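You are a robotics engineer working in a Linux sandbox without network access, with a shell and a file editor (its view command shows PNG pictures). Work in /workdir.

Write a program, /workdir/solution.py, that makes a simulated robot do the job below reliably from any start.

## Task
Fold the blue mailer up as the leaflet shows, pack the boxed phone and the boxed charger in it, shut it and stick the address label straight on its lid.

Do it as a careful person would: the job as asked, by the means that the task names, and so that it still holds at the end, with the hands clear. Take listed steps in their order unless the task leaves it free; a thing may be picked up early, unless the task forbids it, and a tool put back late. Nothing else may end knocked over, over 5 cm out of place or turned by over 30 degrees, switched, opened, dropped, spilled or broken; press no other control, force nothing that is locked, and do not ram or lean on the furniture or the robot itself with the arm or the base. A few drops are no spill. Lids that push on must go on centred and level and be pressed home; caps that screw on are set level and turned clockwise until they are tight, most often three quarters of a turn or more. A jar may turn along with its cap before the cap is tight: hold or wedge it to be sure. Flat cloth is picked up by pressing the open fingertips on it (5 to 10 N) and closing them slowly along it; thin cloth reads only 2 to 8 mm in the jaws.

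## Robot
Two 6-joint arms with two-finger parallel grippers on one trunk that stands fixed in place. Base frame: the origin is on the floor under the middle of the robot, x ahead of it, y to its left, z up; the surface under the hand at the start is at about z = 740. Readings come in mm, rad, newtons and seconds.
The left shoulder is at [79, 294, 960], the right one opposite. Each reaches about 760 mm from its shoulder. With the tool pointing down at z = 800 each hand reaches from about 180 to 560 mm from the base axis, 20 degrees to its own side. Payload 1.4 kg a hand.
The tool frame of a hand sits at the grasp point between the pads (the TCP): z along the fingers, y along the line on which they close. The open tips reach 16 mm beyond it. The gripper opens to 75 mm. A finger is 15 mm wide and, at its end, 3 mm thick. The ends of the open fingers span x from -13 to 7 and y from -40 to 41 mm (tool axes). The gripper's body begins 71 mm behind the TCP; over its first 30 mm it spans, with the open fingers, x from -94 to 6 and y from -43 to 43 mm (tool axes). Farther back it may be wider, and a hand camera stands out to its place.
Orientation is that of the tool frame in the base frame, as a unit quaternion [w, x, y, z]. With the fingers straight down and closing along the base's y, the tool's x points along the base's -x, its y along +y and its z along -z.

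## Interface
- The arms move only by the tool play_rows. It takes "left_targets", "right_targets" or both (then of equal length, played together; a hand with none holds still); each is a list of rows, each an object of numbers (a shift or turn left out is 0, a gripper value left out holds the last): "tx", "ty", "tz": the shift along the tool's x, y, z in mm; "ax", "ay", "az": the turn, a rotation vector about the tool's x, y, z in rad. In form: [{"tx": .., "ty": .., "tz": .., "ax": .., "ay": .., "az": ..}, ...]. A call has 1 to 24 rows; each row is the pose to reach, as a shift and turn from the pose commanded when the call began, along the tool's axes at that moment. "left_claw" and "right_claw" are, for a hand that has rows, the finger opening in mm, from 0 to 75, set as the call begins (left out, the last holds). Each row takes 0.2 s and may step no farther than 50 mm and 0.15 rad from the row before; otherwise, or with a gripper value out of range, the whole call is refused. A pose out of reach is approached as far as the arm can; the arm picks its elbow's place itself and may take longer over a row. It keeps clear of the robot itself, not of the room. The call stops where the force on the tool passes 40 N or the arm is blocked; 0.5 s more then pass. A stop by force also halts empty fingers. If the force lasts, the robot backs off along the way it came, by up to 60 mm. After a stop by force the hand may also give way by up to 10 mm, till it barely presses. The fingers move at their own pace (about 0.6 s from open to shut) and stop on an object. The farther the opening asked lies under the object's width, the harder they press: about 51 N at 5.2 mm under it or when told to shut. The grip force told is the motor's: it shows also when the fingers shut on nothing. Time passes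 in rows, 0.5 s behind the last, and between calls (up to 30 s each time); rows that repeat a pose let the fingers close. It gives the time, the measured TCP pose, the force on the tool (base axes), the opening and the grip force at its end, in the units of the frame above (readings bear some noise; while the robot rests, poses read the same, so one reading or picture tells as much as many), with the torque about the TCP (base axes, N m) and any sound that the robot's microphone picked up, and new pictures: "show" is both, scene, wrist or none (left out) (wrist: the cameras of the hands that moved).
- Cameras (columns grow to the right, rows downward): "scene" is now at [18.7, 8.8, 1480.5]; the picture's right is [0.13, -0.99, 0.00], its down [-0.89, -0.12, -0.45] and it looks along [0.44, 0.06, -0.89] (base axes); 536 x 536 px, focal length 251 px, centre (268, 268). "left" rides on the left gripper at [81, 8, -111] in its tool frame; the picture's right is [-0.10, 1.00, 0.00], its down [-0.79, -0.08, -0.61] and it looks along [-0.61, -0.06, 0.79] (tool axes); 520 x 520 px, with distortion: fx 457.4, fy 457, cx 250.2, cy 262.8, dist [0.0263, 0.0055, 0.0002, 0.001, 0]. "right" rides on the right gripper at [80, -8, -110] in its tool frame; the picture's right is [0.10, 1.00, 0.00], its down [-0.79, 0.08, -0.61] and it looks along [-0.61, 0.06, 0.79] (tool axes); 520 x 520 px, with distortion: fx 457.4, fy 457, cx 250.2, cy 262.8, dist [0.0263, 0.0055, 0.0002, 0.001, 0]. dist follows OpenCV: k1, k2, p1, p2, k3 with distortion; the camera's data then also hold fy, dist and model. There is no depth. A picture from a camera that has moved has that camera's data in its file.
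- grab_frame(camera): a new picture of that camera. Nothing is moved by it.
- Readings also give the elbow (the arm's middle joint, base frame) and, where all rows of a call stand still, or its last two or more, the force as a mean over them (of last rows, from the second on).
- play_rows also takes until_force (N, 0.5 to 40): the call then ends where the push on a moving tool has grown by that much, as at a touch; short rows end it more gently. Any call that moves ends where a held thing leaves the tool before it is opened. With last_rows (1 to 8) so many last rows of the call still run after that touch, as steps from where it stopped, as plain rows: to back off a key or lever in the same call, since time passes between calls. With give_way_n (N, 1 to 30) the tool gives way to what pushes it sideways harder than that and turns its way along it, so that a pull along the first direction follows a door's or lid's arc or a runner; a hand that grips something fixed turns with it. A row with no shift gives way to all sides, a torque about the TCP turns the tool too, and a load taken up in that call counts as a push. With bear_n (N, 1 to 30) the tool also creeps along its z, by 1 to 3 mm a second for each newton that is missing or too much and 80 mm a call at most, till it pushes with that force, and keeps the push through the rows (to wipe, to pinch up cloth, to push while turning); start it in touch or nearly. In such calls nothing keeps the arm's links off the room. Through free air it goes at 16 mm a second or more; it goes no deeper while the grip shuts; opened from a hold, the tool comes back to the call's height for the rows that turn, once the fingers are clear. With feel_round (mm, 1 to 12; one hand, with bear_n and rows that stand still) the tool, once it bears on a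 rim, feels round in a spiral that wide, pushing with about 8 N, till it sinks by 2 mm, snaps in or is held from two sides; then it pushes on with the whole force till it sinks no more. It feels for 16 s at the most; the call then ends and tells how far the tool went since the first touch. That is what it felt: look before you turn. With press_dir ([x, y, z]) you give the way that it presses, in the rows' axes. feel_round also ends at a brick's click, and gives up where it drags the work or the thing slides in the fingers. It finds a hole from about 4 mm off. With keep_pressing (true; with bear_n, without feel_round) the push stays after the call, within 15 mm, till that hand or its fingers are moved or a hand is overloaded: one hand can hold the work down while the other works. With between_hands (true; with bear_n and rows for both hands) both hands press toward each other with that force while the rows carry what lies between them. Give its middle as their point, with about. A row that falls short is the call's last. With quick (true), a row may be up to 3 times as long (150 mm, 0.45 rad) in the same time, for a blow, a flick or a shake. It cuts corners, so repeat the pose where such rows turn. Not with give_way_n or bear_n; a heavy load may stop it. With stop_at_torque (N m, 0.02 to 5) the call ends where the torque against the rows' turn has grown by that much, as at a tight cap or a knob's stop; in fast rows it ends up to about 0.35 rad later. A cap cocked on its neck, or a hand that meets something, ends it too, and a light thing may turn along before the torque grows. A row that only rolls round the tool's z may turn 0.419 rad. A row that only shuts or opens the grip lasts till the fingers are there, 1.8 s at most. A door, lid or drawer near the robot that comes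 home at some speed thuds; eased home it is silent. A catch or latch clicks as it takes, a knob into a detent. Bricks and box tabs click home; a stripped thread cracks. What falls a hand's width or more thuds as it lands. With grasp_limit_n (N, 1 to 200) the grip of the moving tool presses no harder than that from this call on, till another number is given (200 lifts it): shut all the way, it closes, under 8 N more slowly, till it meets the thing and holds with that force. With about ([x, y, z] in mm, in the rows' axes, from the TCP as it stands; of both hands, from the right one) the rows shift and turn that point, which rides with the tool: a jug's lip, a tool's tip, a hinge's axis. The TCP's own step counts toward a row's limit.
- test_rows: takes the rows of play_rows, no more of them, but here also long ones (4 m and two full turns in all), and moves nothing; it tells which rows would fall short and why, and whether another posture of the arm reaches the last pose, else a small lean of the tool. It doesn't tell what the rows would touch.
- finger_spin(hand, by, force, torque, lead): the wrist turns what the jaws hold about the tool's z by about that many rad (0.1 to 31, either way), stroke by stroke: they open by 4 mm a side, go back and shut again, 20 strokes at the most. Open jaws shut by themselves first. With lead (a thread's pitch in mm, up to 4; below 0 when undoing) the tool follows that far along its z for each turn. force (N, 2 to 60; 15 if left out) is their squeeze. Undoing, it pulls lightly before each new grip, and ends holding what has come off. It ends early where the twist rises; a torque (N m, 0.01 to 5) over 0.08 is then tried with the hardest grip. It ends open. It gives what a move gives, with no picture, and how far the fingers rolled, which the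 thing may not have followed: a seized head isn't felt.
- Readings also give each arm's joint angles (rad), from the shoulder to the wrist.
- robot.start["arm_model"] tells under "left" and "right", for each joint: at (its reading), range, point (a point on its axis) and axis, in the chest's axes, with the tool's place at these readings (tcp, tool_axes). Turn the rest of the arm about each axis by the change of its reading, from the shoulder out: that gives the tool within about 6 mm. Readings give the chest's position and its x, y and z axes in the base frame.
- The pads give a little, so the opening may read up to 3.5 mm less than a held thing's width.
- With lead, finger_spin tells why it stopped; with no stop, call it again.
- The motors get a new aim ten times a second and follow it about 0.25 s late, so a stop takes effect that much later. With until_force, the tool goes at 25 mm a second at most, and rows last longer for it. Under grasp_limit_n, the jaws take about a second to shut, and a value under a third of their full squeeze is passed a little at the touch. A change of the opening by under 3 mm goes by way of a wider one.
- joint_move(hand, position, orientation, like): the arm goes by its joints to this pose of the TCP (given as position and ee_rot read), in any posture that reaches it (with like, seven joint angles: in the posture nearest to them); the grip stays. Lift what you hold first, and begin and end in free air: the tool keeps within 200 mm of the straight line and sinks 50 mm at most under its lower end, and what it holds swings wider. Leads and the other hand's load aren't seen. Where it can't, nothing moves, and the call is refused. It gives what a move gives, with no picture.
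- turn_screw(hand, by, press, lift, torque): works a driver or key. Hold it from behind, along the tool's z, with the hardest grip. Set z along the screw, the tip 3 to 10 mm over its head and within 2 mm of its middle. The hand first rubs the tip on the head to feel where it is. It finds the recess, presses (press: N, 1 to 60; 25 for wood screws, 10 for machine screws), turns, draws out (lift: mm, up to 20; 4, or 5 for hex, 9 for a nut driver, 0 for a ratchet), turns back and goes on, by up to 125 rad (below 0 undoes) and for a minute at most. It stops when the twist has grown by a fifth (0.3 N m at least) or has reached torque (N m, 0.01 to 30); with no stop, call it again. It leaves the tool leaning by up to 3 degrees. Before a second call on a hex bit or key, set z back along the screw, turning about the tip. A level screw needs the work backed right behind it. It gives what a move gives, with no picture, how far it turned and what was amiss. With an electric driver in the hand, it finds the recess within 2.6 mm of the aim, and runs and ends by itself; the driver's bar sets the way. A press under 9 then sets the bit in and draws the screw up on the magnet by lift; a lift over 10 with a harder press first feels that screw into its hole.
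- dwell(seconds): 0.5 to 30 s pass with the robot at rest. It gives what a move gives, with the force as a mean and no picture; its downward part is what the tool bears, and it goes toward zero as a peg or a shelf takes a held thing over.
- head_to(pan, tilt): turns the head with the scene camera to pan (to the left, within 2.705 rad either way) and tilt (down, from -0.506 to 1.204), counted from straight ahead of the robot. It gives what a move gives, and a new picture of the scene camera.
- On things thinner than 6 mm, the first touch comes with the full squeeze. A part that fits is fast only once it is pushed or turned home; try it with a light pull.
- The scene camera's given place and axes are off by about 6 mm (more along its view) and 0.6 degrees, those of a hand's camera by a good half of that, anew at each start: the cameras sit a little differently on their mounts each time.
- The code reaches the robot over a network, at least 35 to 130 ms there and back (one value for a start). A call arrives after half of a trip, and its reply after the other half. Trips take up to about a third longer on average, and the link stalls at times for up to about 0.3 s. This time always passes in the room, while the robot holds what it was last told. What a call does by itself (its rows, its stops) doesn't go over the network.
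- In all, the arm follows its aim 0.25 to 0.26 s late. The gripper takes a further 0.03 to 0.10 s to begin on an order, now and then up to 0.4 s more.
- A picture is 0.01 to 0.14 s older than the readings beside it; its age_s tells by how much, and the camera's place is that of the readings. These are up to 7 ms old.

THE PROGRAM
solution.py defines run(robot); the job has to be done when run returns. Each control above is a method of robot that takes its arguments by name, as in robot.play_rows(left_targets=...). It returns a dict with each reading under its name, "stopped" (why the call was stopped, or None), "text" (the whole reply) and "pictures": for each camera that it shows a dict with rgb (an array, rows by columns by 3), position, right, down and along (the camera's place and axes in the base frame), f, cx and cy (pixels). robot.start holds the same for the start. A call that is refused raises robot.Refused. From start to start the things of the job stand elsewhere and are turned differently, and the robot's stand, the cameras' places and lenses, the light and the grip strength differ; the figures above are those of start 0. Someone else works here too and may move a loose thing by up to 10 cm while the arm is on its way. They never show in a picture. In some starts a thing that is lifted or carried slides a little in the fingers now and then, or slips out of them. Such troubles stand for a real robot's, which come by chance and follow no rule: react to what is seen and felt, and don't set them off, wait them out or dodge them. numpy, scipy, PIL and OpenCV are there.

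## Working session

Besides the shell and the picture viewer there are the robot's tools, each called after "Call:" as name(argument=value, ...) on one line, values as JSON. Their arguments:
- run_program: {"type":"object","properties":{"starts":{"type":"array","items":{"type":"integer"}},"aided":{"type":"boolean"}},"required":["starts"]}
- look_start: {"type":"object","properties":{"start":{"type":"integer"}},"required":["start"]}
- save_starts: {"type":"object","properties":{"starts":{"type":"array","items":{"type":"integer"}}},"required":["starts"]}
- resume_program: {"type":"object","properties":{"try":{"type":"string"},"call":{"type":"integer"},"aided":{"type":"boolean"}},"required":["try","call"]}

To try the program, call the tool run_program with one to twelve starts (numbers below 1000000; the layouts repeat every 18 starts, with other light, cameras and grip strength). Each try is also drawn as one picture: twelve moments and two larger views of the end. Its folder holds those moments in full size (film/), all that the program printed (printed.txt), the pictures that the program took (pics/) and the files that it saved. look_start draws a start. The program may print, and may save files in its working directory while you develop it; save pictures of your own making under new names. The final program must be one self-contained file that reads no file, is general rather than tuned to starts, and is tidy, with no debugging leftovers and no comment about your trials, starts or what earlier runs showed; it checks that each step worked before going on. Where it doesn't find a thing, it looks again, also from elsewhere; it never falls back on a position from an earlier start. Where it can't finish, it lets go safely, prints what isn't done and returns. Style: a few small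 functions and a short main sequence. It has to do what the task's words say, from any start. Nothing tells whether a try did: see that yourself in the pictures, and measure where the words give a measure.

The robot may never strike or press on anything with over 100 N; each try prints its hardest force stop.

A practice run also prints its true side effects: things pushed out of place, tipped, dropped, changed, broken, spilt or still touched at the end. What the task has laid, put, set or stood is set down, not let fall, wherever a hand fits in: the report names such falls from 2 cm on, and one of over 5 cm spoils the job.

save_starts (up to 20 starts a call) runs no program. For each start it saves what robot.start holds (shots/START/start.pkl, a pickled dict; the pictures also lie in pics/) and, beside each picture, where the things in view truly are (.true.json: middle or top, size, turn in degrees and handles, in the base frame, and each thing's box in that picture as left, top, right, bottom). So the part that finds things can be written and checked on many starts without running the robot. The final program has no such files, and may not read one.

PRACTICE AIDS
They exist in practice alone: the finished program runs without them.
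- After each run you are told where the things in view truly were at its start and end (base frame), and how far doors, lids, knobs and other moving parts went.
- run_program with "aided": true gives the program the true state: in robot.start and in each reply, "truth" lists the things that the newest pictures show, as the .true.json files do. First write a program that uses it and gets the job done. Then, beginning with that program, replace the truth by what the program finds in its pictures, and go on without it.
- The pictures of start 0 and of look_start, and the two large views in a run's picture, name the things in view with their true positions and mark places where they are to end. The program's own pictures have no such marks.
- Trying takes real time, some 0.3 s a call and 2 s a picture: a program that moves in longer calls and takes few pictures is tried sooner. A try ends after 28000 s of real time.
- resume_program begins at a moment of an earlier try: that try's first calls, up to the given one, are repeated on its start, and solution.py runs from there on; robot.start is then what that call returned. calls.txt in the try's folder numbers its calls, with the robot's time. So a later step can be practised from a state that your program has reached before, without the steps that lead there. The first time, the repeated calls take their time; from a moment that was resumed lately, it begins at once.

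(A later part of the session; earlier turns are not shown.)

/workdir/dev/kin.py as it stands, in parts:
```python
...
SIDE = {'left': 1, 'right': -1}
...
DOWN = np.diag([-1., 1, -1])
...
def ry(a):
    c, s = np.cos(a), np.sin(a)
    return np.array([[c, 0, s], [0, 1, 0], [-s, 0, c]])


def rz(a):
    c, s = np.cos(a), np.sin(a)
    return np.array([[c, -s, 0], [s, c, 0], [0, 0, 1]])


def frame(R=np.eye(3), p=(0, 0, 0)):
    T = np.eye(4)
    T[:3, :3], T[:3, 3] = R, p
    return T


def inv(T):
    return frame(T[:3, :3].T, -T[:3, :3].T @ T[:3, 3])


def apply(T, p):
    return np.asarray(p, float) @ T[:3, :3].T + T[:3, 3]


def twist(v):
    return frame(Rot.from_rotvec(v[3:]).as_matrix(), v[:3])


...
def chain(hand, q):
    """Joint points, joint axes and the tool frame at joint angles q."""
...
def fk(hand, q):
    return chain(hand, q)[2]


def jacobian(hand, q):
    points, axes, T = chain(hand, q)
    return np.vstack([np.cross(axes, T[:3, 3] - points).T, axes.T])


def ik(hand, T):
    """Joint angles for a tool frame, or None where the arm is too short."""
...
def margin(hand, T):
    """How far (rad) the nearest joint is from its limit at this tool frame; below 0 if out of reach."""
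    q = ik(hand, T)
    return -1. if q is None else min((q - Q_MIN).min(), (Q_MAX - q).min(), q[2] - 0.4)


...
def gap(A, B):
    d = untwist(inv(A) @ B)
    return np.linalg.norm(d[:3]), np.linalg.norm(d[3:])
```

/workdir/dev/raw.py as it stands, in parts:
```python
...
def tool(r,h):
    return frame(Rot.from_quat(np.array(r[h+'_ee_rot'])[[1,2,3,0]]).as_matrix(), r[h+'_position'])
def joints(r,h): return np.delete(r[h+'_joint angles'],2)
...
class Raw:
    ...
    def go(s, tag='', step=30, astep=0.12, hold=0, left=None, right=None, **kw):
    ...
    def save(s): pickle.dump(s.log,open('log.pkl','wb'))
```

```bash
cd /workdir; tail -5 runs/003_start0/printed.txt; python3 -c "
import sys; sys.path.insert(0,'dev')
from raw import *
import cv2
np.set_printoptions(precision=3,suppress=True,linewidth=200)
L=pickle.load(open('runs/003_start0/log.pkl','rb'))
ims=[]
for k in range(2,len(L)):
    e=L[k]; r=e['r']
    if e['tag']!='cal': continue
    h=list(r['pictures'])[0]
    q=joints(r,h); qc=ik(h,e['cmd'][h]); q0=joints(L[k-1]['r'],h)
    qm=ik(h,tool(r,h))
    tau=jacobian(h,q).T@np.r_[np.array(r[h+'_contact_force'])*1e-3,r[h+'_ft_torque']]
    if k<16: print(h[0],np.round((qm-qc)*1000).astype(int),np.sign(q-q0).astype(int),tau.round(2), (tool(r,h)[:3,3]-e['cmd'][h][:3,3]).round(1), (fk(h,q)[:3,3]-tool(r,h)[:3,3]).round(1))
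    ims.append(cv2.resize(r['pictures'][h]['rgb'][:,:,::-1],(260,260),interpolation=cv2.INTER_AREA))
cv2.imwrite('v/a.png',np.vstack([np.hstack(ims[i:i+6]) for i in (0,6,24)]))
"
```

```text
l [ -4 -21  23  -1   0  -7] [ 1  1 -1 -1 -1  1] [ 0.13  0.97  2.58  1.76  0.18 -0.38] [-3.4  4.7  1.8] [ 0.3 -0.2  0.3]
l [-5  8  2 -4 -8  7] [ 1 -1  1 -1  1 -1] [-0.21  0.05 -0.13 -0.23  0.06 -0.02] [-0.  -0.  -2.9] [-0.1 -0.3 -0.2]
l [  7 -10   8   2  -4  -3] [-1  1 -1 -1  1  1] [ 0.01  1.2   2.7   1.64 -0.19 -0.26] [-3.8 -0.1  1.2] [0.3 0.3 0.2]
l [ 9 12 -7  5 11 10] [-1 -1  1 -1 -1 -1] [ 0.94 -0.24 -1.7  -1.14 -0.43  0.1 ] [-0.6 -1.4 -1.5] [0.2 0.1 0.1]
l [ 10 -11  15  -3  11  -4] [-1  1 -1 -1 -1  1] [ 0.41 -0.03  0.16  0.2  -0.08 -0.01] [-3.9  0.7 -0.3] [-0.2  0.1 -0.3]
l [ -7  -3  -1  -2   0 -12] [ 1  1 -1  1  1  1] [-0.66  0.7   1.67  0.99  0.37 -0.26] [2.4 0.9 1.1] [ 0.1  0.  -0.2]
l [10  8 -3  5  6 11] [-1 -1  1 -1  1 -1] [ 0.38 -0.37 -1.65 -1.15 -0.2   0.27] [-2.3 -1.5 -1.9] [ 0.3  0.3 -0.3]
l [  4 -20  24 -11   9   1] [-1  1 -1  1 -1 -1] [ 0.47  1.21  2.77  1.81 -0.05  0.3 ] [-2.6  1.7  1.5] [-0.1 -0.2 -0.2]
l [-3 15 -4  7 -1 -4] [-1  1  1 -1 -1  1] [-1.08 -0.07 -2.01 -1.52  0.46  0.11] [-1.   2.  -4.9] [-0.1  0.3 -0.1]
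l [ -4 -20  16  -9  -6  -8] [ 1 -1 -1  1  1  1] [ 0.21  1.19  3.07  2.32 -0.   -0.5 ] [-0.6  1.7  4.7] [-0.4 -0.2  0. ]
l [  3 -15  16 -15   2   4] [-1  1 -1  1 -1 -1] [ 0.81  0.68  2.31  1.87 -0.09  0.18] [-0.1 -1.1  1.3] [ 0.2 -0.4  0.4]
l [ -2  14  13  -2 -10  -5] [ 1 -1  1 -1  1  1] [-0.21  0.62  0.58  0.26  0.11 -0.09] [-4.4  2.4 -8.8] [-0.1 -0.2  0.6]
l [ 9 11 -6  5 -4 12] [-1 -1  1  0  1 -1] [ 0.06 -0.34 -2.13 -1.58 -0.1  -0.09] [-2.  -3.4 -1.8] [ 0.  -0.5  0.2]
l [  2 -16  13  -8   6 -10] [-1  1 -1  1 -1  1] [ 0.29  0.08 -0.   -0.07  0.04 -0.04] [-0.9  0.9  2.4] [-0.3 -0.   0.1]
```

View /workdir/v/a.png

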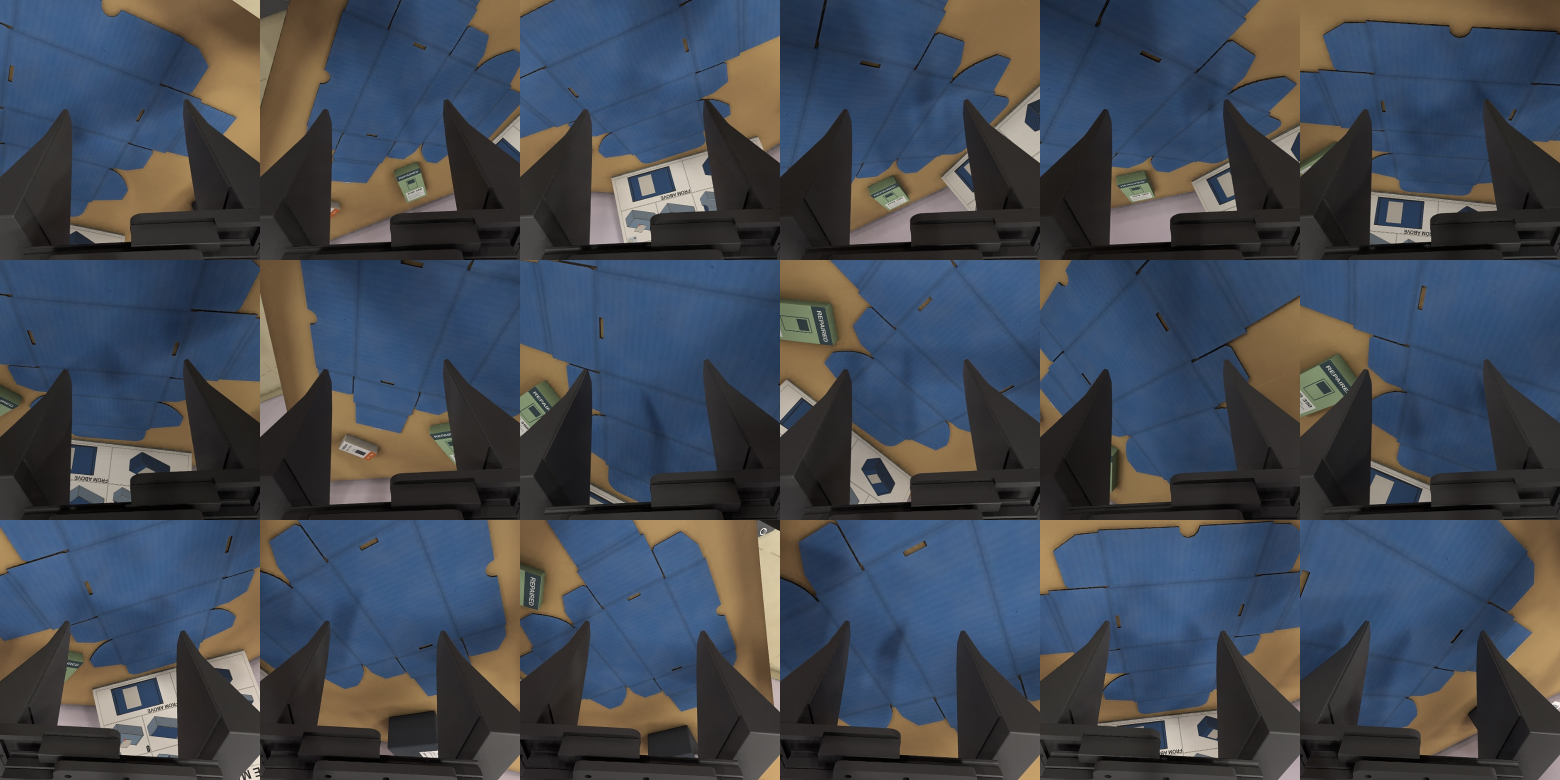

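```bash
cd /workdir; cat > dev/vis0.py <<'EOF'
import cv2, numpy as np
from kin import *
def cam_frame(pic):
    R=np.array([pic['right'],pic['down'],pic['along']]).T
    return frame(Rot.from_matrix(R).as_matrix(),pic['position'])
def project(pic,T,P):
    c=apply(inv(T),P); z=np.maximum(c[...,2],1e-3); x,y=c[...,0]/z,c[...,1]/z
    k1,k2,p1,p2,k3=pic.get('dist',np.zeros(5))
    r2=np.minimum(x*x+y*y,4); g=1+r2*(k1+r2*(k2+r2*k3))
    u=x*g+2*p1*x*y+p2*(r2+2*x*x); v=y*g+p1*(r2+2*y*y)+2*p2*x*y
    return np.stack([pic['f']*u+pic['cx'],pic.get('fy',pic['f'])*v+pic['cy']],-1)
def rectify(pic,T,xr=(-130,285),yr=(-240,240),z=3,s=2.):
    X,Y=np.meshgrid(np.arange(xr[1],xr[0],-1/s),np.arange(yr[1],yr[0],-1/s),indexing='ij')
    uv=project(pic,T,np.stack([X,Y,X*0+z],-1)).astype(np.float32)
    return cv2.remap(pic['rgb'],uv[...,0],uv[...,1],cv2.INTER_CUBIC)
EOF
python3 -c "
import sys; sys.path.insert(0,'dev')
from raw import *; from vis0 import *
L=pickle.load(open('runs/003_start0/log.pkl','rb'))
M=frame(rz(np.radians(4.4)),[376,36,740])
E=[e for e in L if e['tag']=='cal']
ims=[]
for k in (5,28,6,2,25,26):
    pic=list(E[k]['r']['pictures'].values())[0]
    ims.append(rectify(pic,inv(M)@cam_frame(pic),s=1.1)[:,:,::-1])
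cv2.imwrite('v/a.png',np.vstack([np.hstack(ims[i:i+3]) for i in (0,3)]))
pic=L[1]['r']['pictures']['scene']
cv2.imwrite('v/b.png',rectify(pic,inv(M)@cam_frame(pic),s=2)[:,:,::-1])
"
```

```text
(no output)
```

View /workdir/v/a.png

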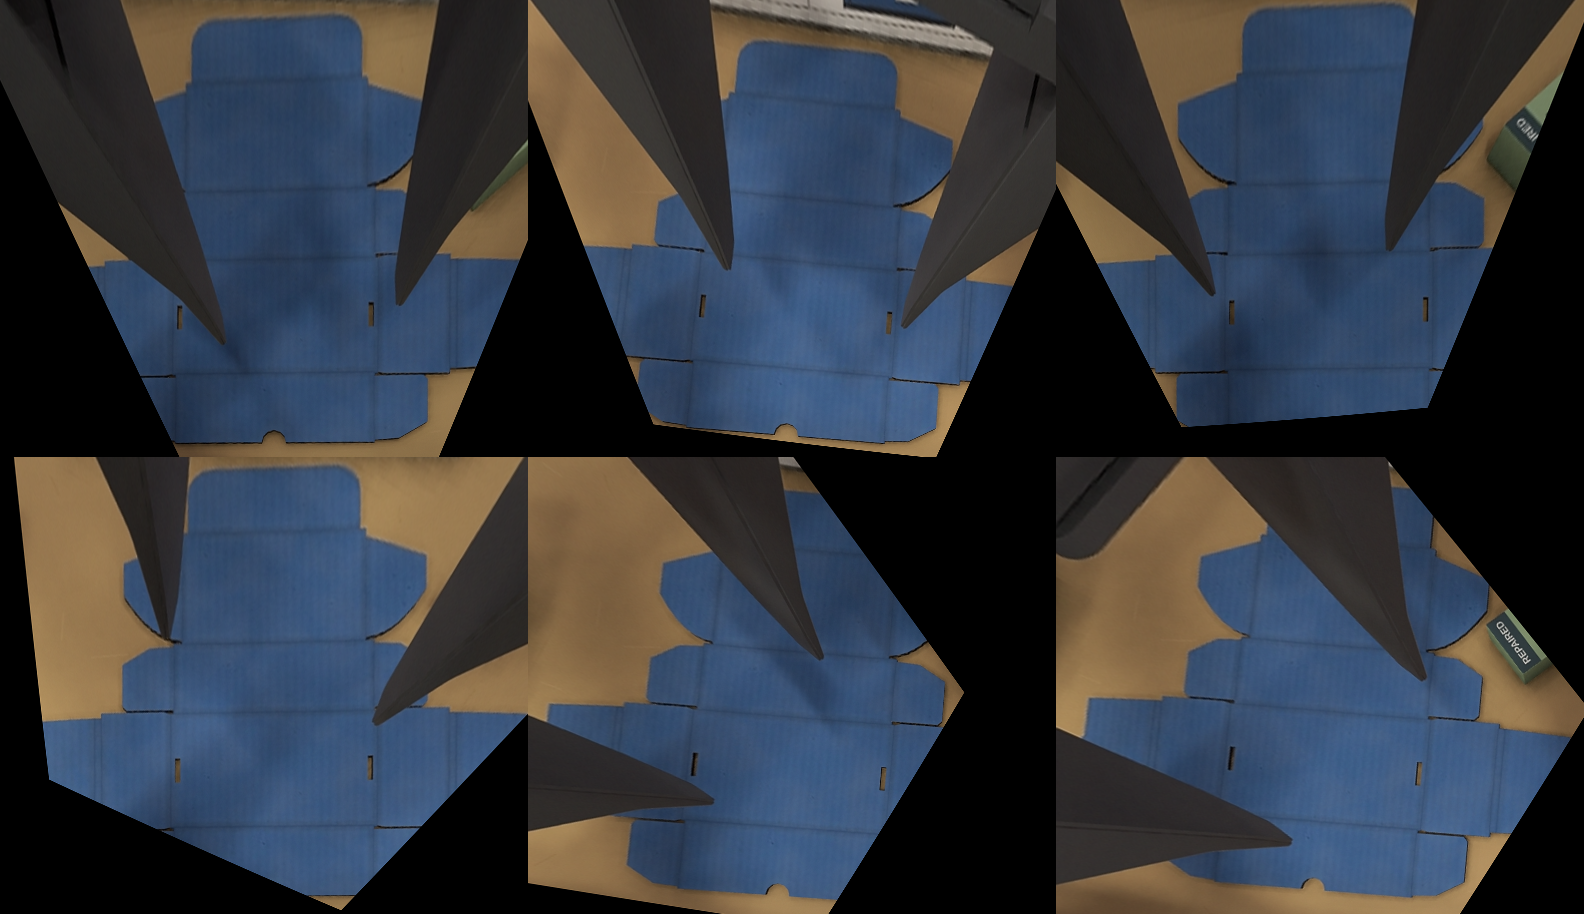

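View /workdir/v/b.png

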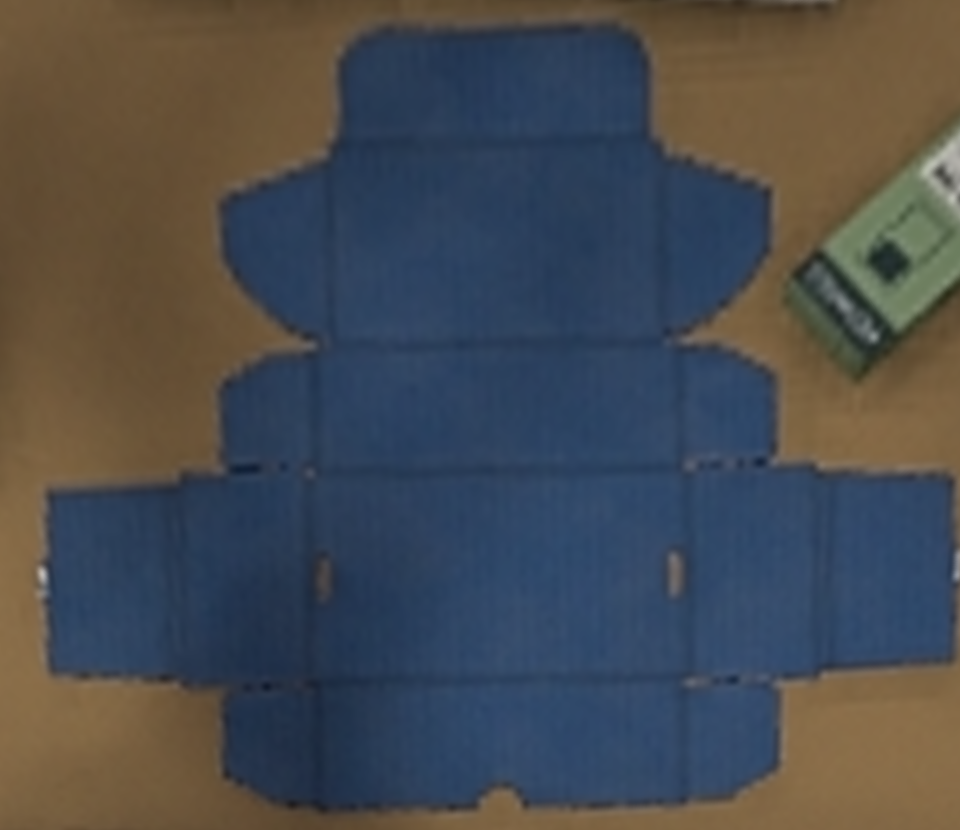

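```bash
cd /workdir; cat > dev/tmpl.py <<'EOF'
import sys; sys.path.insert(0,'/workdir/dev')
from raw import *; from vis0 import *
from scipy.optimize import least_squares
from scipy.ndimage import map_coordinates
HALF=[(-103.5,0),(-104.5,5),(-107,8.5),(-110.5,10.5),(-114.5,11),(-114.5,90),None,(-113,92),(-112.5,112),(-98,136),(-55,136),None,(-52.5,139),(-52.5,156.3),None,(-48.5,158),(-46.5,223.5),(-12,223.5),None,(12,223.5),(46.5,223.5),(48.5,158),None,(52.5,156.3),(52.5,139),None,(55,136),(98,136),(112.5,112),(113,98),None,(119,97),(126,110),(140,124),(160,135),(187,135),(209,84),None,(217,77),(250,77),(260,74),(267,67),(270,57),(270,0)]
def samples(half=HALF,step=3.):
    P,N=[],[]
    for a,b in zip(half,half[1:]):
        if a is None or b is None: continue
        a,b=np.array(a,float),np.array(b,float); l=np.linalg.norm(b-a); n=max(1,int(l/step)); d=(b-a)/l
        for t in (np.arange(n)+.5)/n:
            for s in (1,-1):
                P.append([*(a+t*(b-a))*[1,s],3]); N.append([-d[1],d[0]*s,0])
    return np.array(P),np.array(N)
def creases():
    P,N=[],[]
    for x,w in ((-51.6,85),(51.6,85),(114.2,78),(215,74)):
        for y in np.arange(-w,w,6): P.append([x,y,3]);N.append([1,0,0])
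    for y,a,b in ((93.2,-48,-14),(93.2,14,48),(90,-110,-58),(90,58,110),(82.5,120,205)):
        for x in np.arange(a,b,6):
            for s in (1,-1): P.append([x,y*s,3]);N.append([0,1,0])
    return np.array(P,float),np.array(N,float)
def maps(pic):
    im=cv2.GaussianBlur(pic['rgb'].astype(np.float32),(0,0),.7)
    return (im[...,2]-im[...,0])/(im.sum(-1)+30), im
def look(pic,T,P,N,reach,m):
    uv=project(pic,T,P); t=project(pic,T,P+np.cross(N,[0,0,1])*.5)-uv; o=project(pic,T,P+N*.5)-uv
    n=np.stack([-t[:,1],t[:,0]],1); n/=np.linalg.norm(n,axis=1)[:,None]+1e-9; n*=np.sign((n*o).sum(1))[:,None]
    s=np.arange(-reach-3,reach+3.01,.5); Q=uv[:,None]+n[:,None]*s[None,:,None]
    return uv,n,s,map_coordinates(m,[Q[...,1],Q[...,0]],order=1,cval=np.nan)
def fit(pic,T,use_crease=True,reaches=(45,30,20,12,8,5,4,3,3),half=HALF):
    b,im=maps(pic); P,N=samples(half); C,CN=creases()
    for reach in reaches:
        uv,n,s,v=look(pic,T,P,N,reach,b); _,_,_,vb=look(pic,T,P,N,reach,im[...,2]-im[...,0]*.5)
        g=vb[:,:-2]-vb[:,2:]; 
        ok=np.zeros_like(g,bool); ok[:,5:-5]=(v[:,:-12]>.1)&(v[:,12:]<.03)
        ok&=(np.fmin.accumulate(v[:,::-1],1)[:,::-1][:,1:-1]<(-.08 if reach>6 else 0.0))
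        g=np.where(ok,np.nan_to_num(g),0); k=(g*(1-.5*np.abs(s[1:-1])/(reach+3))).argmax(1); good=g.max(1)>4
        i=np.arange(len(k)); k=np.clip(k,2,g.shape[1]-3); w=g[i[:,None],k[:,None]+np.arange(-2,3)]; off=s[1:-1][k]+.5*(w@np.arange(-2,3))/(w.sum(1)+1e-9)
        PP,tg,nn,W=P[good],(uv+n*off[:,None])[good],n[good],np.ones(good.sum())
        ne=good.sum()
        if use_crease and reach<=8:
            uv,n,s,v=look(pic,T,C,CN,reach+4,cv2.GaussianBlur(im[...,2],(0,0),1.3)); _,_,_,vb=look(pic,T,C,CN,reach+4,b)
            g=(v[:,:-16]+v[:,16:])/2-v[:,8:-8]; gd=(np.nan_to_num(vb).min(1)>.12)&(np.nan_to_num(g).max(1)>3); off=s[8:-8][np.nan_to_num(g).argmax(1)]
            PP=np.r_[PP,C[gd]];tg=np.r_[tg,(uv+n*off[:,None])[gd]];nn=np.r_[nn,n[gd]];W=np.r_[W,np.ones(gd.sum())*use_crease]
        if len(PP)<10: return T,None
        c=PP.mean(0); A=frame(p=c)
        mk=lambda x: A@twist(x*[1,1,1,.005,.005,.005])@inv(A)@T
        r=least_squares(lambda x: np.r_[W*((project(pic,mk(x),PP)-tg)*nn).sum(1),x*(.5 if reach>15 else .05)],np.zeros(6),loss='cauchy',f_scale=max(reach/4,.7))
        T=mk(r.x)
    res=r.fun[:len(PP)]
    return T,dict(n=ne,nc=len(PP)-ne,mad=np.median(np.abs(res[:ne])),res=res,P=PP,ne=ne)
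if __name__=='__main__':
    acc=[];out={}
    for run,M in (('003_start0',frame(rz(np.radians(4.4)),[376,36,740])),('003_start3',frame(rz(np.radians(-6)),[367,50,740]))):
        L=pickle.load(open(f'/workdir/runs/{run}/log.pkl','rb'))
        for k,e in enumerate(L):
            if e['tag']!='cal': continue
            h,pic=list(e['r']['pictures'].items())[0]
            T0=inv(M)@cam_frame(pic); T,info=fit(pic,T0)
            out[run,k]=(T,info)
            if info and info['mad']<1 and info['n']>100:
                im=rectify(pic,T,s=3).astype(np.float32); bl=(im[...,2]-im[...,0])/(im.sum(-1)+30)
                bad=cv2.morphologyEx((np.abs(bl)<.06).astype(np.uint8),cv2.MORPH_OPEN,np.ones((15,15)))
                bad=cv2.dilate(bad,np.ones((21,21)))>0
                acc.append(np.where(bad[...,None],0,im).astype(np.uint8))
    print(len(acc),np.round([v[1]['mad'] for v in out.values() if v[1]],1))
    S=sum(a.astype(np.float32) for a in acc); n=sum((a.sum(-1)>0).astype(np.float32) for a in acc)
    im=(S/np.maximum(n,1)[...,None]*1.4).clip(0,255).astype(np.uint8)[:,:,::-1].copy()
    cv2.imwrite('/workdir/v/mosaic.png',im)
    for p in HALF:
        if p:
            for s in (1,-1): cv2.circle(im,(round((240-p[1]*s)*3),round((285-p[0])*3)),2,(0,0,255),-1)
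    cv2.imwrite('/workdir/v/a.png',im)
    pickle.dump(out,open('/workdir/dev/fits.pkl','wb'))
EOF
time python3 dev/tmpl.py
```

```text
85 [0.5 0.1 0.1 0.5 0.5 0.1 0.1 0.  0.3 0.5 0.4 0.5 0.5 1.1 0.1 0.5 0.6 0.1
 0.5 0.5 0.4 0.5 0.1 0.1 0.1 0.2 0.5 1.  0.1 0.4 0.1 0.4 0.1 0.5 0.1 0.5
 0.5 0.6 0.1 0.1 0.5 0.1 0.5 0.2 0.1 0.6 0.1 0.6 0.5 0.1 0.1 0.1 0.5 0.1
 0.1 0.1 0.1 0.1 0.1 0.5 0.1 0.5 0.1 1.1 0.1 0.5 0.5 0.1 0.6 0.5 0.5 0.1
 0.5 0.1 0.1 0.1 0.1 0.5 0.6 0.1 0.3 0.3 0.1 0.1 0.9 0.1 0.5 0.5 0.5 0.1
 0.5 0.3 0.5 0.5 0.1 0.6]
real	1m6.276s
user	0m58.523s
sys	0m10.155s
```

View /workdir/v/a.png

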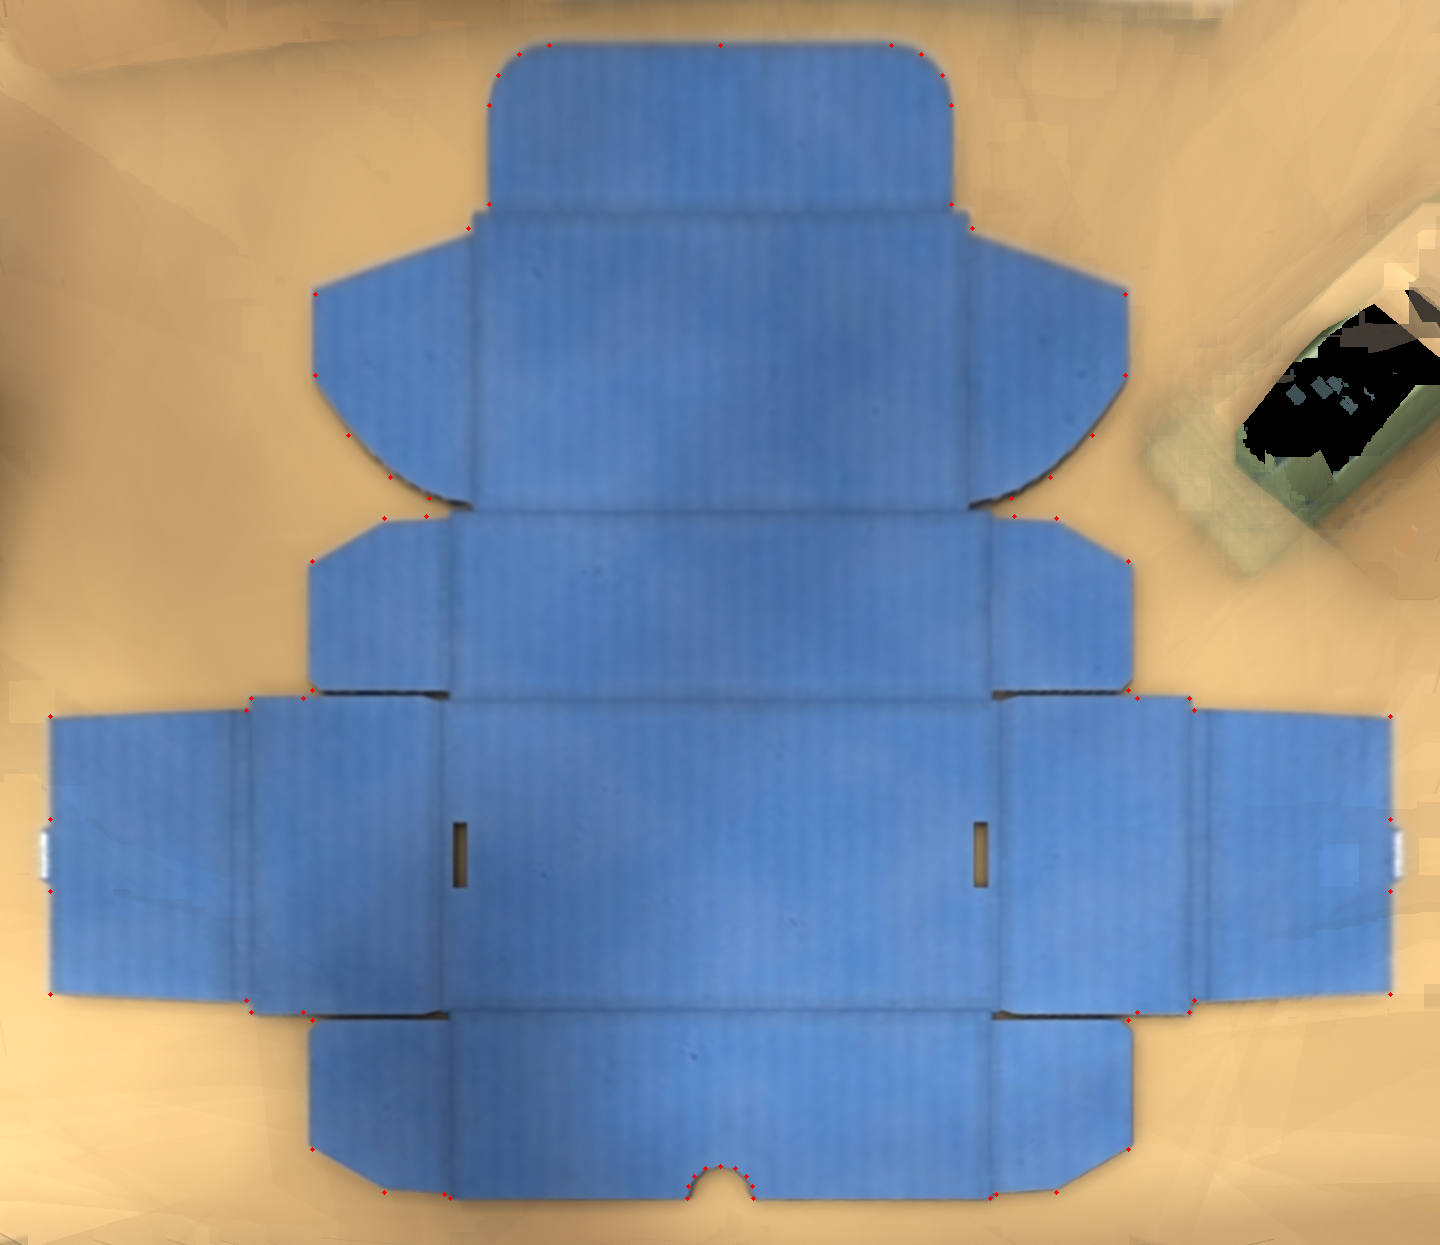

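```bash
cd /workdir; python3 - <<'EOF'
import re
s=open('dev/tmpl.py').read()
s=re.sub(r'HALF=\[.*\n','HALF=[(-103.7,0),(-104.7,5),(-107,8.3),(-110.5,10.2),(-114.6,10.7),(-114.6,90),None,(-112.8,92),(-111.5,112),(-98,137),(-57,137),None,(-53,139),(-53,156.3),None,(-48.4,158),(-46,223.3),(-12,223.3),None,(12,223.3),(46,223.3),(48.4,158),None,(53,156.3),(53,139),None,(57,137),(98,137),(111.5,112),(112.5,98),None,(120.3,97),(127.3,110.5),(139.5,124),(158,136),(188.3,136),(206.3,85),None,(217,77.3),(251,77.3),(261,74.3),(268,67.3),(271,57),(271,0)]\n',s)
open('dev/tmpl.py','w').write(s)
EOF
python3 dev/tmpl.py; cat > dev/errm.py <<'EOF'
import sys; sys.path.insert(0,'/workdir/dev')
from raw import *; from vis0 import *; from tmpl import samples
from scipy.optimize import least_squares
np.set_printoptions(precision=2,suppress=True,linewidth=200)
F=pickle.load(open('/workdir/dev/fits.pkl','rb'))
for run,M in (('003_start0',frame(rz(np.radians(4.4)),[376,36,740])),('003_start3',frame(rz(np.radians(-6)),[367,50,740]))):
    L=pickle.load(open(f'/workdir/runs/{run}/log.pkl','rb'))
    for h in SIDE:
        D=[]
        for k,e in enumerate(L):
            if e['tag']=='cal' and h in e['r']['pictures']:
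                T,info=F[run,k]; pic=e['r']['pictures'][h]
                if not info or info['mad']>.7 or info['n']<120: continue
                q=ik(h,tool(e['r'],h)); qc=ik(h,e['cmd'][h]); q0=joints(L[k-1]['r'],h)
                D.append(dict(q=q,e=qc-q,s=np.sign(q-q0),X=inv(tool(e['r'],h))@cam_frame(pic),T=M@T,P=apply(M,info['P'][::5]),pic=pic,k=k))
        def grav(q):
            pts,ax,T=chain(h,q); ms=[(1.4,(pts[1]+pts[2])/2,2),(1.0,(pts[2]+pts[3])/2,3),(.5,(pts[3]+pts[4])/2,4),(.9,apply(T,[-35,0,-115]),6)]
            return np.array([sum(ax[j]@np.cross(p-pts[j],[0,0,-m*9.81e-3]) for m,p,n in ms if j<n) for j in range(6)])
        for d in D: d['g']=grav(d['q'])
        def model(x,d):
            q=d['q']+x[:6]*.01+x[12:18]*.001*d['g']+x[18:24]*.001*d['s']+x[24:30]*.001*np.tanh(d['g']*5)+x[36:42]*.001*(d['q']-[.4,.4,1.5,1.2,1.57,0])
            return twist(x[30:36]*[1,1,1,.001,.001,.001])@fk(h,q)@twist(x[6:12]*[1,1,1,.001,.001,.001])@d['X']
        def res(x):
            return np.concatenate([(project(d['pic'],model(x,d),d['P'])-project(d['pic'],d['T'],d['P'])).ravel()*3/np.sqrt(len(d['P'])) for d in D])
        print(run,h,len(D))
        for name,idx in (('none',[]),('off',range(6)),('off+cam',range(12)),('+flex',range(18)),('+lash dir',range(24)),('+lash grav',[*range(18),*range(24,30)]),('+base',[*range(18),*range(24,36)]),('all',range(42))):
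            idx=list(idx); x=np.zeros(42)
            def f(v):
                x[idx]=v; return np.r_[res(x),v*.1]
            if idx: r=least_squares(f,np.zeros(len(idx)),loss='soft_l1'); x[idx]=r.x
            tip=np.array([apply(d['T']@inv(d['X']),[0,0,0])-apply(model(x,d)@inv(d['X']),[0,0,0]) for d in D])
            ang=np.degrees([gap(d['T'],model(x,d))[1] for d in D])
            print(f'  {name:10s} px {np.sqrt((res(x)**2).sum()/9/len(D)):.2f} tip',np.sqrt((tip**2).mean(0)),'ang %.2f'%np.median(ang), x[idx].round(1) if name in('+flex','all') else '')
EOF
time python3 dev/errm.py
```

```text
87 [0.1 0.1 0.1 0.1 0.1 0.1 0.1 0.  0.1 0.1 0.1 0.1 0.1 0.5 0.  0.1 0.5 0.
 0.1 0.1 0.1 0.1 0.  0.1 0.1 0.  0.1 0.5 0.1 0.  0.1 0.1 0.1 0.1 0.  0.1
 0.1 0.1 0.  0.  0.1 0.  0.1 0.1 0.  0.5 0.1 0.1 0.1 0.  0.1 0.  0.1 0.1
 0.1 0.1 0.1 0.  0.1 0.1 0.1 0.1 0.  0.5 0.1 0.1 0.3 0.  0.1 0.1 0.1 0.1
 0.1 0.  0.1 0.1 0.  0.1 0.3 0.1 0.  0.1 0.1 0.  0.5 0.  0.1 0.1 0.1 0.
 0.1 0.1 0.1 0.1 0.  0.5]
003_start0 left 20
  none       px 12.09 tip [1.21 4.58 1.09] ang 1.30 
  off        px 3.58 tip [1.31 1.9  1.23] ang 0.51 
  off+cam    px 3.41 tip [1.23 2.   0.82] ang 0.48 
  +flex      px 2.84 tip [0.73 1.31 0.64] ang 0.36 [-0.7  1.2 -3.   2.   1.  -0.4  0.6 -0.3 -0.1  3.5  2.6  0.  -0.  -0.6  4.2 12.9 -7.2 -0.7]
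  +lash dir  px 1.90 tip [0.77 1.14 0.79] ang 0.31 
  +lash grav px 2.79 tip [0.71 1.22 0.73] ang 0.34 
  +base      px 1.59 tip [0.49 0.68 0.7 ] ang 0.21 
  all        px 0.81 tip [0.44 0.46 0.53] ang 0.16 [  0.2   2.4  -3.7   1.1   0.5   1.1   1.2   0.1  -0.    3.7   5.2  -0.1  -0.   -0.4   8.2  14.9  -4.7  -0.6  -2.8   0.    0.4  -0.2   0.2  -0.4   0.    0.2  -0.4  -3.1   7.   -3.1  23.3   0.1   1.3
  -2.8 -20.2  -2.9   5.   12.1   8.3   1.8   1.3  -0.3]
003_start0 right 20
  none       px 19.00 tip [6.19 3.9  4.18] ang 5.05 
  off        px 4.72 tip [3.48 3.18 3.99] ang 0.77 
  off+cam    px 1.89 tip [1.11 1.65 1.09] ang 0.50 
  +flex      px 1.69 tip [1.16 1.64 0.82] ang 0.53 [ 0.5 -1.6  1.2 -1.9  1.  -7.8  6.4 -0.1 -4.4  2.9 -5.4 -0.6  0.   0.7  0.1 13.8  3.2 10.3]
  +lash dir  px 1.45 tip [1.1  1.66 0.86] ang 0.49 
  +lash grav px 1.58 tip [1.1  1.43 0.76] ang 0.45 
  +base      px 1.29 tip [0.56 0.52 0.43] ang 0.19 
  all        px 0.92 tip [0.44 0.42 0.33] ang 0.16 [ -0.5   1.2   1.9  -2.5   0.5  -8.1   6.4  -0.6  -4.8   0.6  -4.7  -0.6  -0.    0.2  -2.   22.2 -11.1   0.6  -2.3  -0.5  -0.1   0.   -1.9  -2.3  -0.    0.1   0.2   1.6   3.5   3.2  11.5   1.8   2.7
  -1.2 -16.7   2.4   2.2   4.    2.8  12.5  -5.4   0.7]
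003_start3 left 21
  none       px 19.59 tip [1.91 6.69 3.81] ang 2.25 
  off        px 4.17 tip [1.55 2.7  2.23] ang 0.59 
  off+cam    px 2.41 tip [1.99 1.42 1.22] ang 0.61 
  +flex      px 2.05 tip [1.49 1.86 1.07] ang 0.63 [ 0.8 -3.   2.5 -4.6 -1.1 -1.  -1.3 -0.6 -3.7 -1.1 -1.8  0.1 -0.   1.7  0.8  5.6 19.   7. ]
  +lash dir  px 1.79 tip [1.6  1.81 0.99] ang 0.63 
  +lash grav px 2.02 tip [1.44 1.8  1.06] ang 0.60 
  +base      px 1.68 tip [0.78 0.79 0.91] ang 0.25 
  all        px 1.27 tip [0.7  0.59 0.72] ang 0.21 [ -0.2   0.3  -3.2  -3.9  -1.   -1.6  -2.3  -0.5  -0.7  -0.5   1.2   0.2   0.    1.9   6.1  -1.2   0.3  -0.   -2.   -0.6   0.1  -1.5  -0.9  -0.9   0.    0.   -0.3  -1.    1.9   0.1   3.8  -1.3   2.4
  -1.1 -13.9  -1.2  -0.2  -0.8   8.6  -3.9  -5.7   0.4]
003_start3 right 21
  none       px 21.99 tip [5.34 7.13 3.39] ang 4.06 
  off        px 7.50 tip [3.27 4.92 4.84] ang 1.06 
  off+cam    px 2.87 tip [0.71 1.92 1.21] ang 0.60 
  +flex      px 2.16 tip [0.54 1.55 1.  ] ang 0.46 [ 0.3 -0.4 -0.8  1.5  2.7 -5.6  7.5  0.5  2.2  5.4 -0.2 -0.5 -0.   0.8  0.2 24.5 -2.5 30. ]
  +lash dir  px 1.95 tip [0.57 1.45 1.01] ang 0.39 
  +lash grav px 2.11 tip [0.56 1.5  1.01] ang 0.45 
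  +base      px 1.18 tip [0.37 0.53 0.59] ang 0.20 
  all        px 0.89 tip [0.27 0.43 0.38] ang 0.13 [  0.5  -2.    1.4   1.    1.9  -4.8   7.6   0.6  -1.7   4.8  -0.1  -0.5  -0.    4.   -1.1  10.    5.4   1.4  -1.8  -0.9  -0.1  -0.3  -2.2  -0.8  -0.   -0.2   0.1   1.8  -5.9  10.   22.5   0.4  -2.9
  -2.  -20.5   2.9  -1.2 -17.1   2.6   3.9  -9.7   0.6]
real	1m10.921s
user	1m43.510s
sys	0m0.272s
```

```bash
cd /workdir; cat > solution.py <<'EOF'
import sys; sys.path.insert(0,'/workdir/dev')
from raw import *
def run(robot):
    b=Raw(robot)
    park={h:frame(DOWN,[280,330*s,1000]) for h,s in SIDE.items()}
    b.go('park',**park)
    L=frame(rz(-np.pi/2)@ry(-0.8)@DOWN,[380,60,950])
    print(margin('left',L))
    for yaw,claw in ((0,75),(np.pi/2,75),(np.pi/2,0),(2.5,0)):
        R=frame(rz(yaw)@DOWN,[380,-130,900]); print(margin('right',R))
        b.go('see',show='wrist',left=L,right=R,right_claw=claw,hold=2)
    b.save()
EOF
```

```text
(no output)
```

Call:
run_program(starts=[0])

```text
start 0: the program ran to its end; ended at 14 s after 5 calls; force stops 0; side effects: none; picture: runs/004_start0/film.png
truly, at the start (base frame, mm): blue mailer middle [376.0, 36.0, 741.0], turned -86.0 degrees; boxed phone middle [547.0, -158.0, 749.0], turned 46.0 degrees; blue mailer inside top [380.0, 37.0, 743.0], turned -86.0 degrees; boxed charger middle [366.0, -279.0, 750.0], turned 77.0 degrees; address label middle [414.0, 384.0, 815.0], turned -90.0 degrees; blue mailer left wall top middle [363.0, 196.0, 741.0], turned to -0.0 degrees (shut 90.0, open 0.0); blue mailer left outer wall middle [366.0, 161.0, 741.0], turned to -0.0 degrees (shut 90.0, open 0.0); blue mailer left inner wall middle [360.0, 229.0, 741.0], turned to -0.0 degrees (shut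 90.0, open 0.0); blue mailer left front ear middle [286.0, 142.0, 741.0], turned to -0.0 degrees (shut 90.0, open 0.0); blue mailer left back ear middle [448.0, 155.0, 741.0], turned to 0.0 degrees (shut 90.0, open 0.0); blue mailer front wall middle [293.0, 30.0, 741.0], turned to 0.0 degrees (shut 90.0, open 0.0); blue mailer right front ear middle [303.0, -82.0, 741.0], turned to -0.0 degrees (shut 90.0, open 0.0); blue mailer back wall middle [459.0, 43.0, 741.0], turned to -0.0 degrees (shut 90.0, open 0.0); blue mailer left lid wing middle [531.0, 154.0, 741.0], turned to 0.0 degrees (shut 90.0, open 0.0); label feeder middle [457.0, 384.0, 777.0], turned -90.0 degrees; blue mailer right inner wall middle [391.0, -157.0, 741.0], turned to -0.0 degrees (shut 90.0, open 0.0)
truly, at the end (base frame, mm): blue mailer middle [376.0, 36.0, 741.0], turned -86.0 degrees; boxed phone middle [547.0, -158.0, 749.0], turned 46.0 degrees; blue mailer inside top [380.0, 37.0, 743.0], turned -86.0 degrees; boxed charger middle [366.0, -279.0, 750.0], turned 77.0 degrees; address label middle [414.0, 384.0, 815.0], turned -90.0 degrees; blue mailer right wall top middle [388.0, -123.0, 741.0], turned to -0.0 degrees (shut 90.0, open 0.0); blue mailer right inner wall middle [391.0, -157.0, 741.0], turned to -0.0 degrees (shut 90.0, open 0.0); blue mailer right outer wall middle [385.0, -88.0, 741.0], turned to -0.0 degrees (shut 90.0, open 0.0); blue mailer right front ear middle [303.0, -82.0, 741.0], turned to -0.0 degrees (shut 90.0, open 0.0); blue mailer right back ear middle [466.0, -70.0, 741.0], turned to 0.0 degrees (shut 90.0, open 0.0); blue mailer back wall middle [459.0, 43.0, 741.0], turned to -0.0 degrees (shut 90.0, open 0.0); blue mailer front wall middle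 [293.0, 30.0, 741.0], turned to 0.0 degrees (shut 90.0, open 0.0); blue mailer left outer wall middle [366.0, 161.0, 741.0], turned to -0.0 degrees (shut 90.0, open 0.0); blue mailer left back ear middle [448.0, 155.0, 741.0], turned to 0.0 degrees (shut 90.0, open 0.0); blue mailer right lid wing middle [548.0, -56.0, 741.0], turned to 0.0 degrees (shut 90.0, open 0.0); blue mailer left front ear middle [286.0, 142.0, 741.0], turned to -0.0 degrees (shut 90.0, open 0.0)
truly, parts that move: blue mailer left wall top turns from 90 (shut) to 0 (open) degrees: -0 at the start, -0 to -0 on the way, -0 at the end; blue mailer left outer wall turns from 90 (shut) to 0 (open) degrees: -0 at the start, -0 to -0 on the way, -0 at the end; blue mailer left inner wall turns from 90 (shut) to 0 (open) degrees: -0 at the start, -0 to -0 on the way, -0 at the end; blue mailer left front ear turns from 90 (shut) to 0 (open) degrees: -0 at the start, -0 to -0 on the way, -0 at the end; blue mailer left back ear turns from 90 (shut) to 0 (open) degrees: 0 at the start, 0 to 0 on the way, 0 at the end; blue mailer front wall turns from 90 (shut) to 0 (open) degrees: 0 at the start, 0 to 0 on the way, 0 at the end; blue mailer right front ear turns from 90 (shut) to 0 (open) degrees: -0 at the start, -0 to -0 on the way, -0 at the end; blue mailer back wall turns from 90 (shut) to 0 (open) degrees: -0 at the start, -0 to -0 on the way, -0 at the end
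0.8288311693187091
0.3925706009719372
0.4258796276562997
0.4258796276562997
0.16263909712385494
```

```bash
cd /workdir; python3 -c "
import sys; sys.path.insert(0,'dev')
from raw import *; from vis0 import *
L=pickle.load(open('runs/004_start0/log.pkl','rb'))
ims=[]
for e in L:
    if e['tag']!='see' or 'left' not in e['r'].get('pictures',{}): continue
    pic=e['r']['pictures']['left']; im=(255*(pic['rgb'][:,:,::-1]/255.)**.5).astype(np.uint8).copy()
    T=tool(e['r'],'right'); w=e['r']['right_width']/2
    for p in ([0,0,0],[0,w,0],[0,-w,0],[0,w,16],[0,-w,16],[-94,43,-71],[-94,-43,-71],[6,43,-71],[6,-43,-71],[80,-8,-110]):
        u=project(pic,cam_frame(pic),apply(T,p)); cv2.circle(im,tuple(u.round().astype(int)),2,(0,0,255),-1)
    ims.append(cv2.resize(cv2.rotate(im,cv2.ROTATE_180),(700,700)))
cv2.imwrite('v/a.png',np.vstack([np.hstack(ims[i:i+2]) for i in (0,2)]))
"
```

```text
(no output)
```

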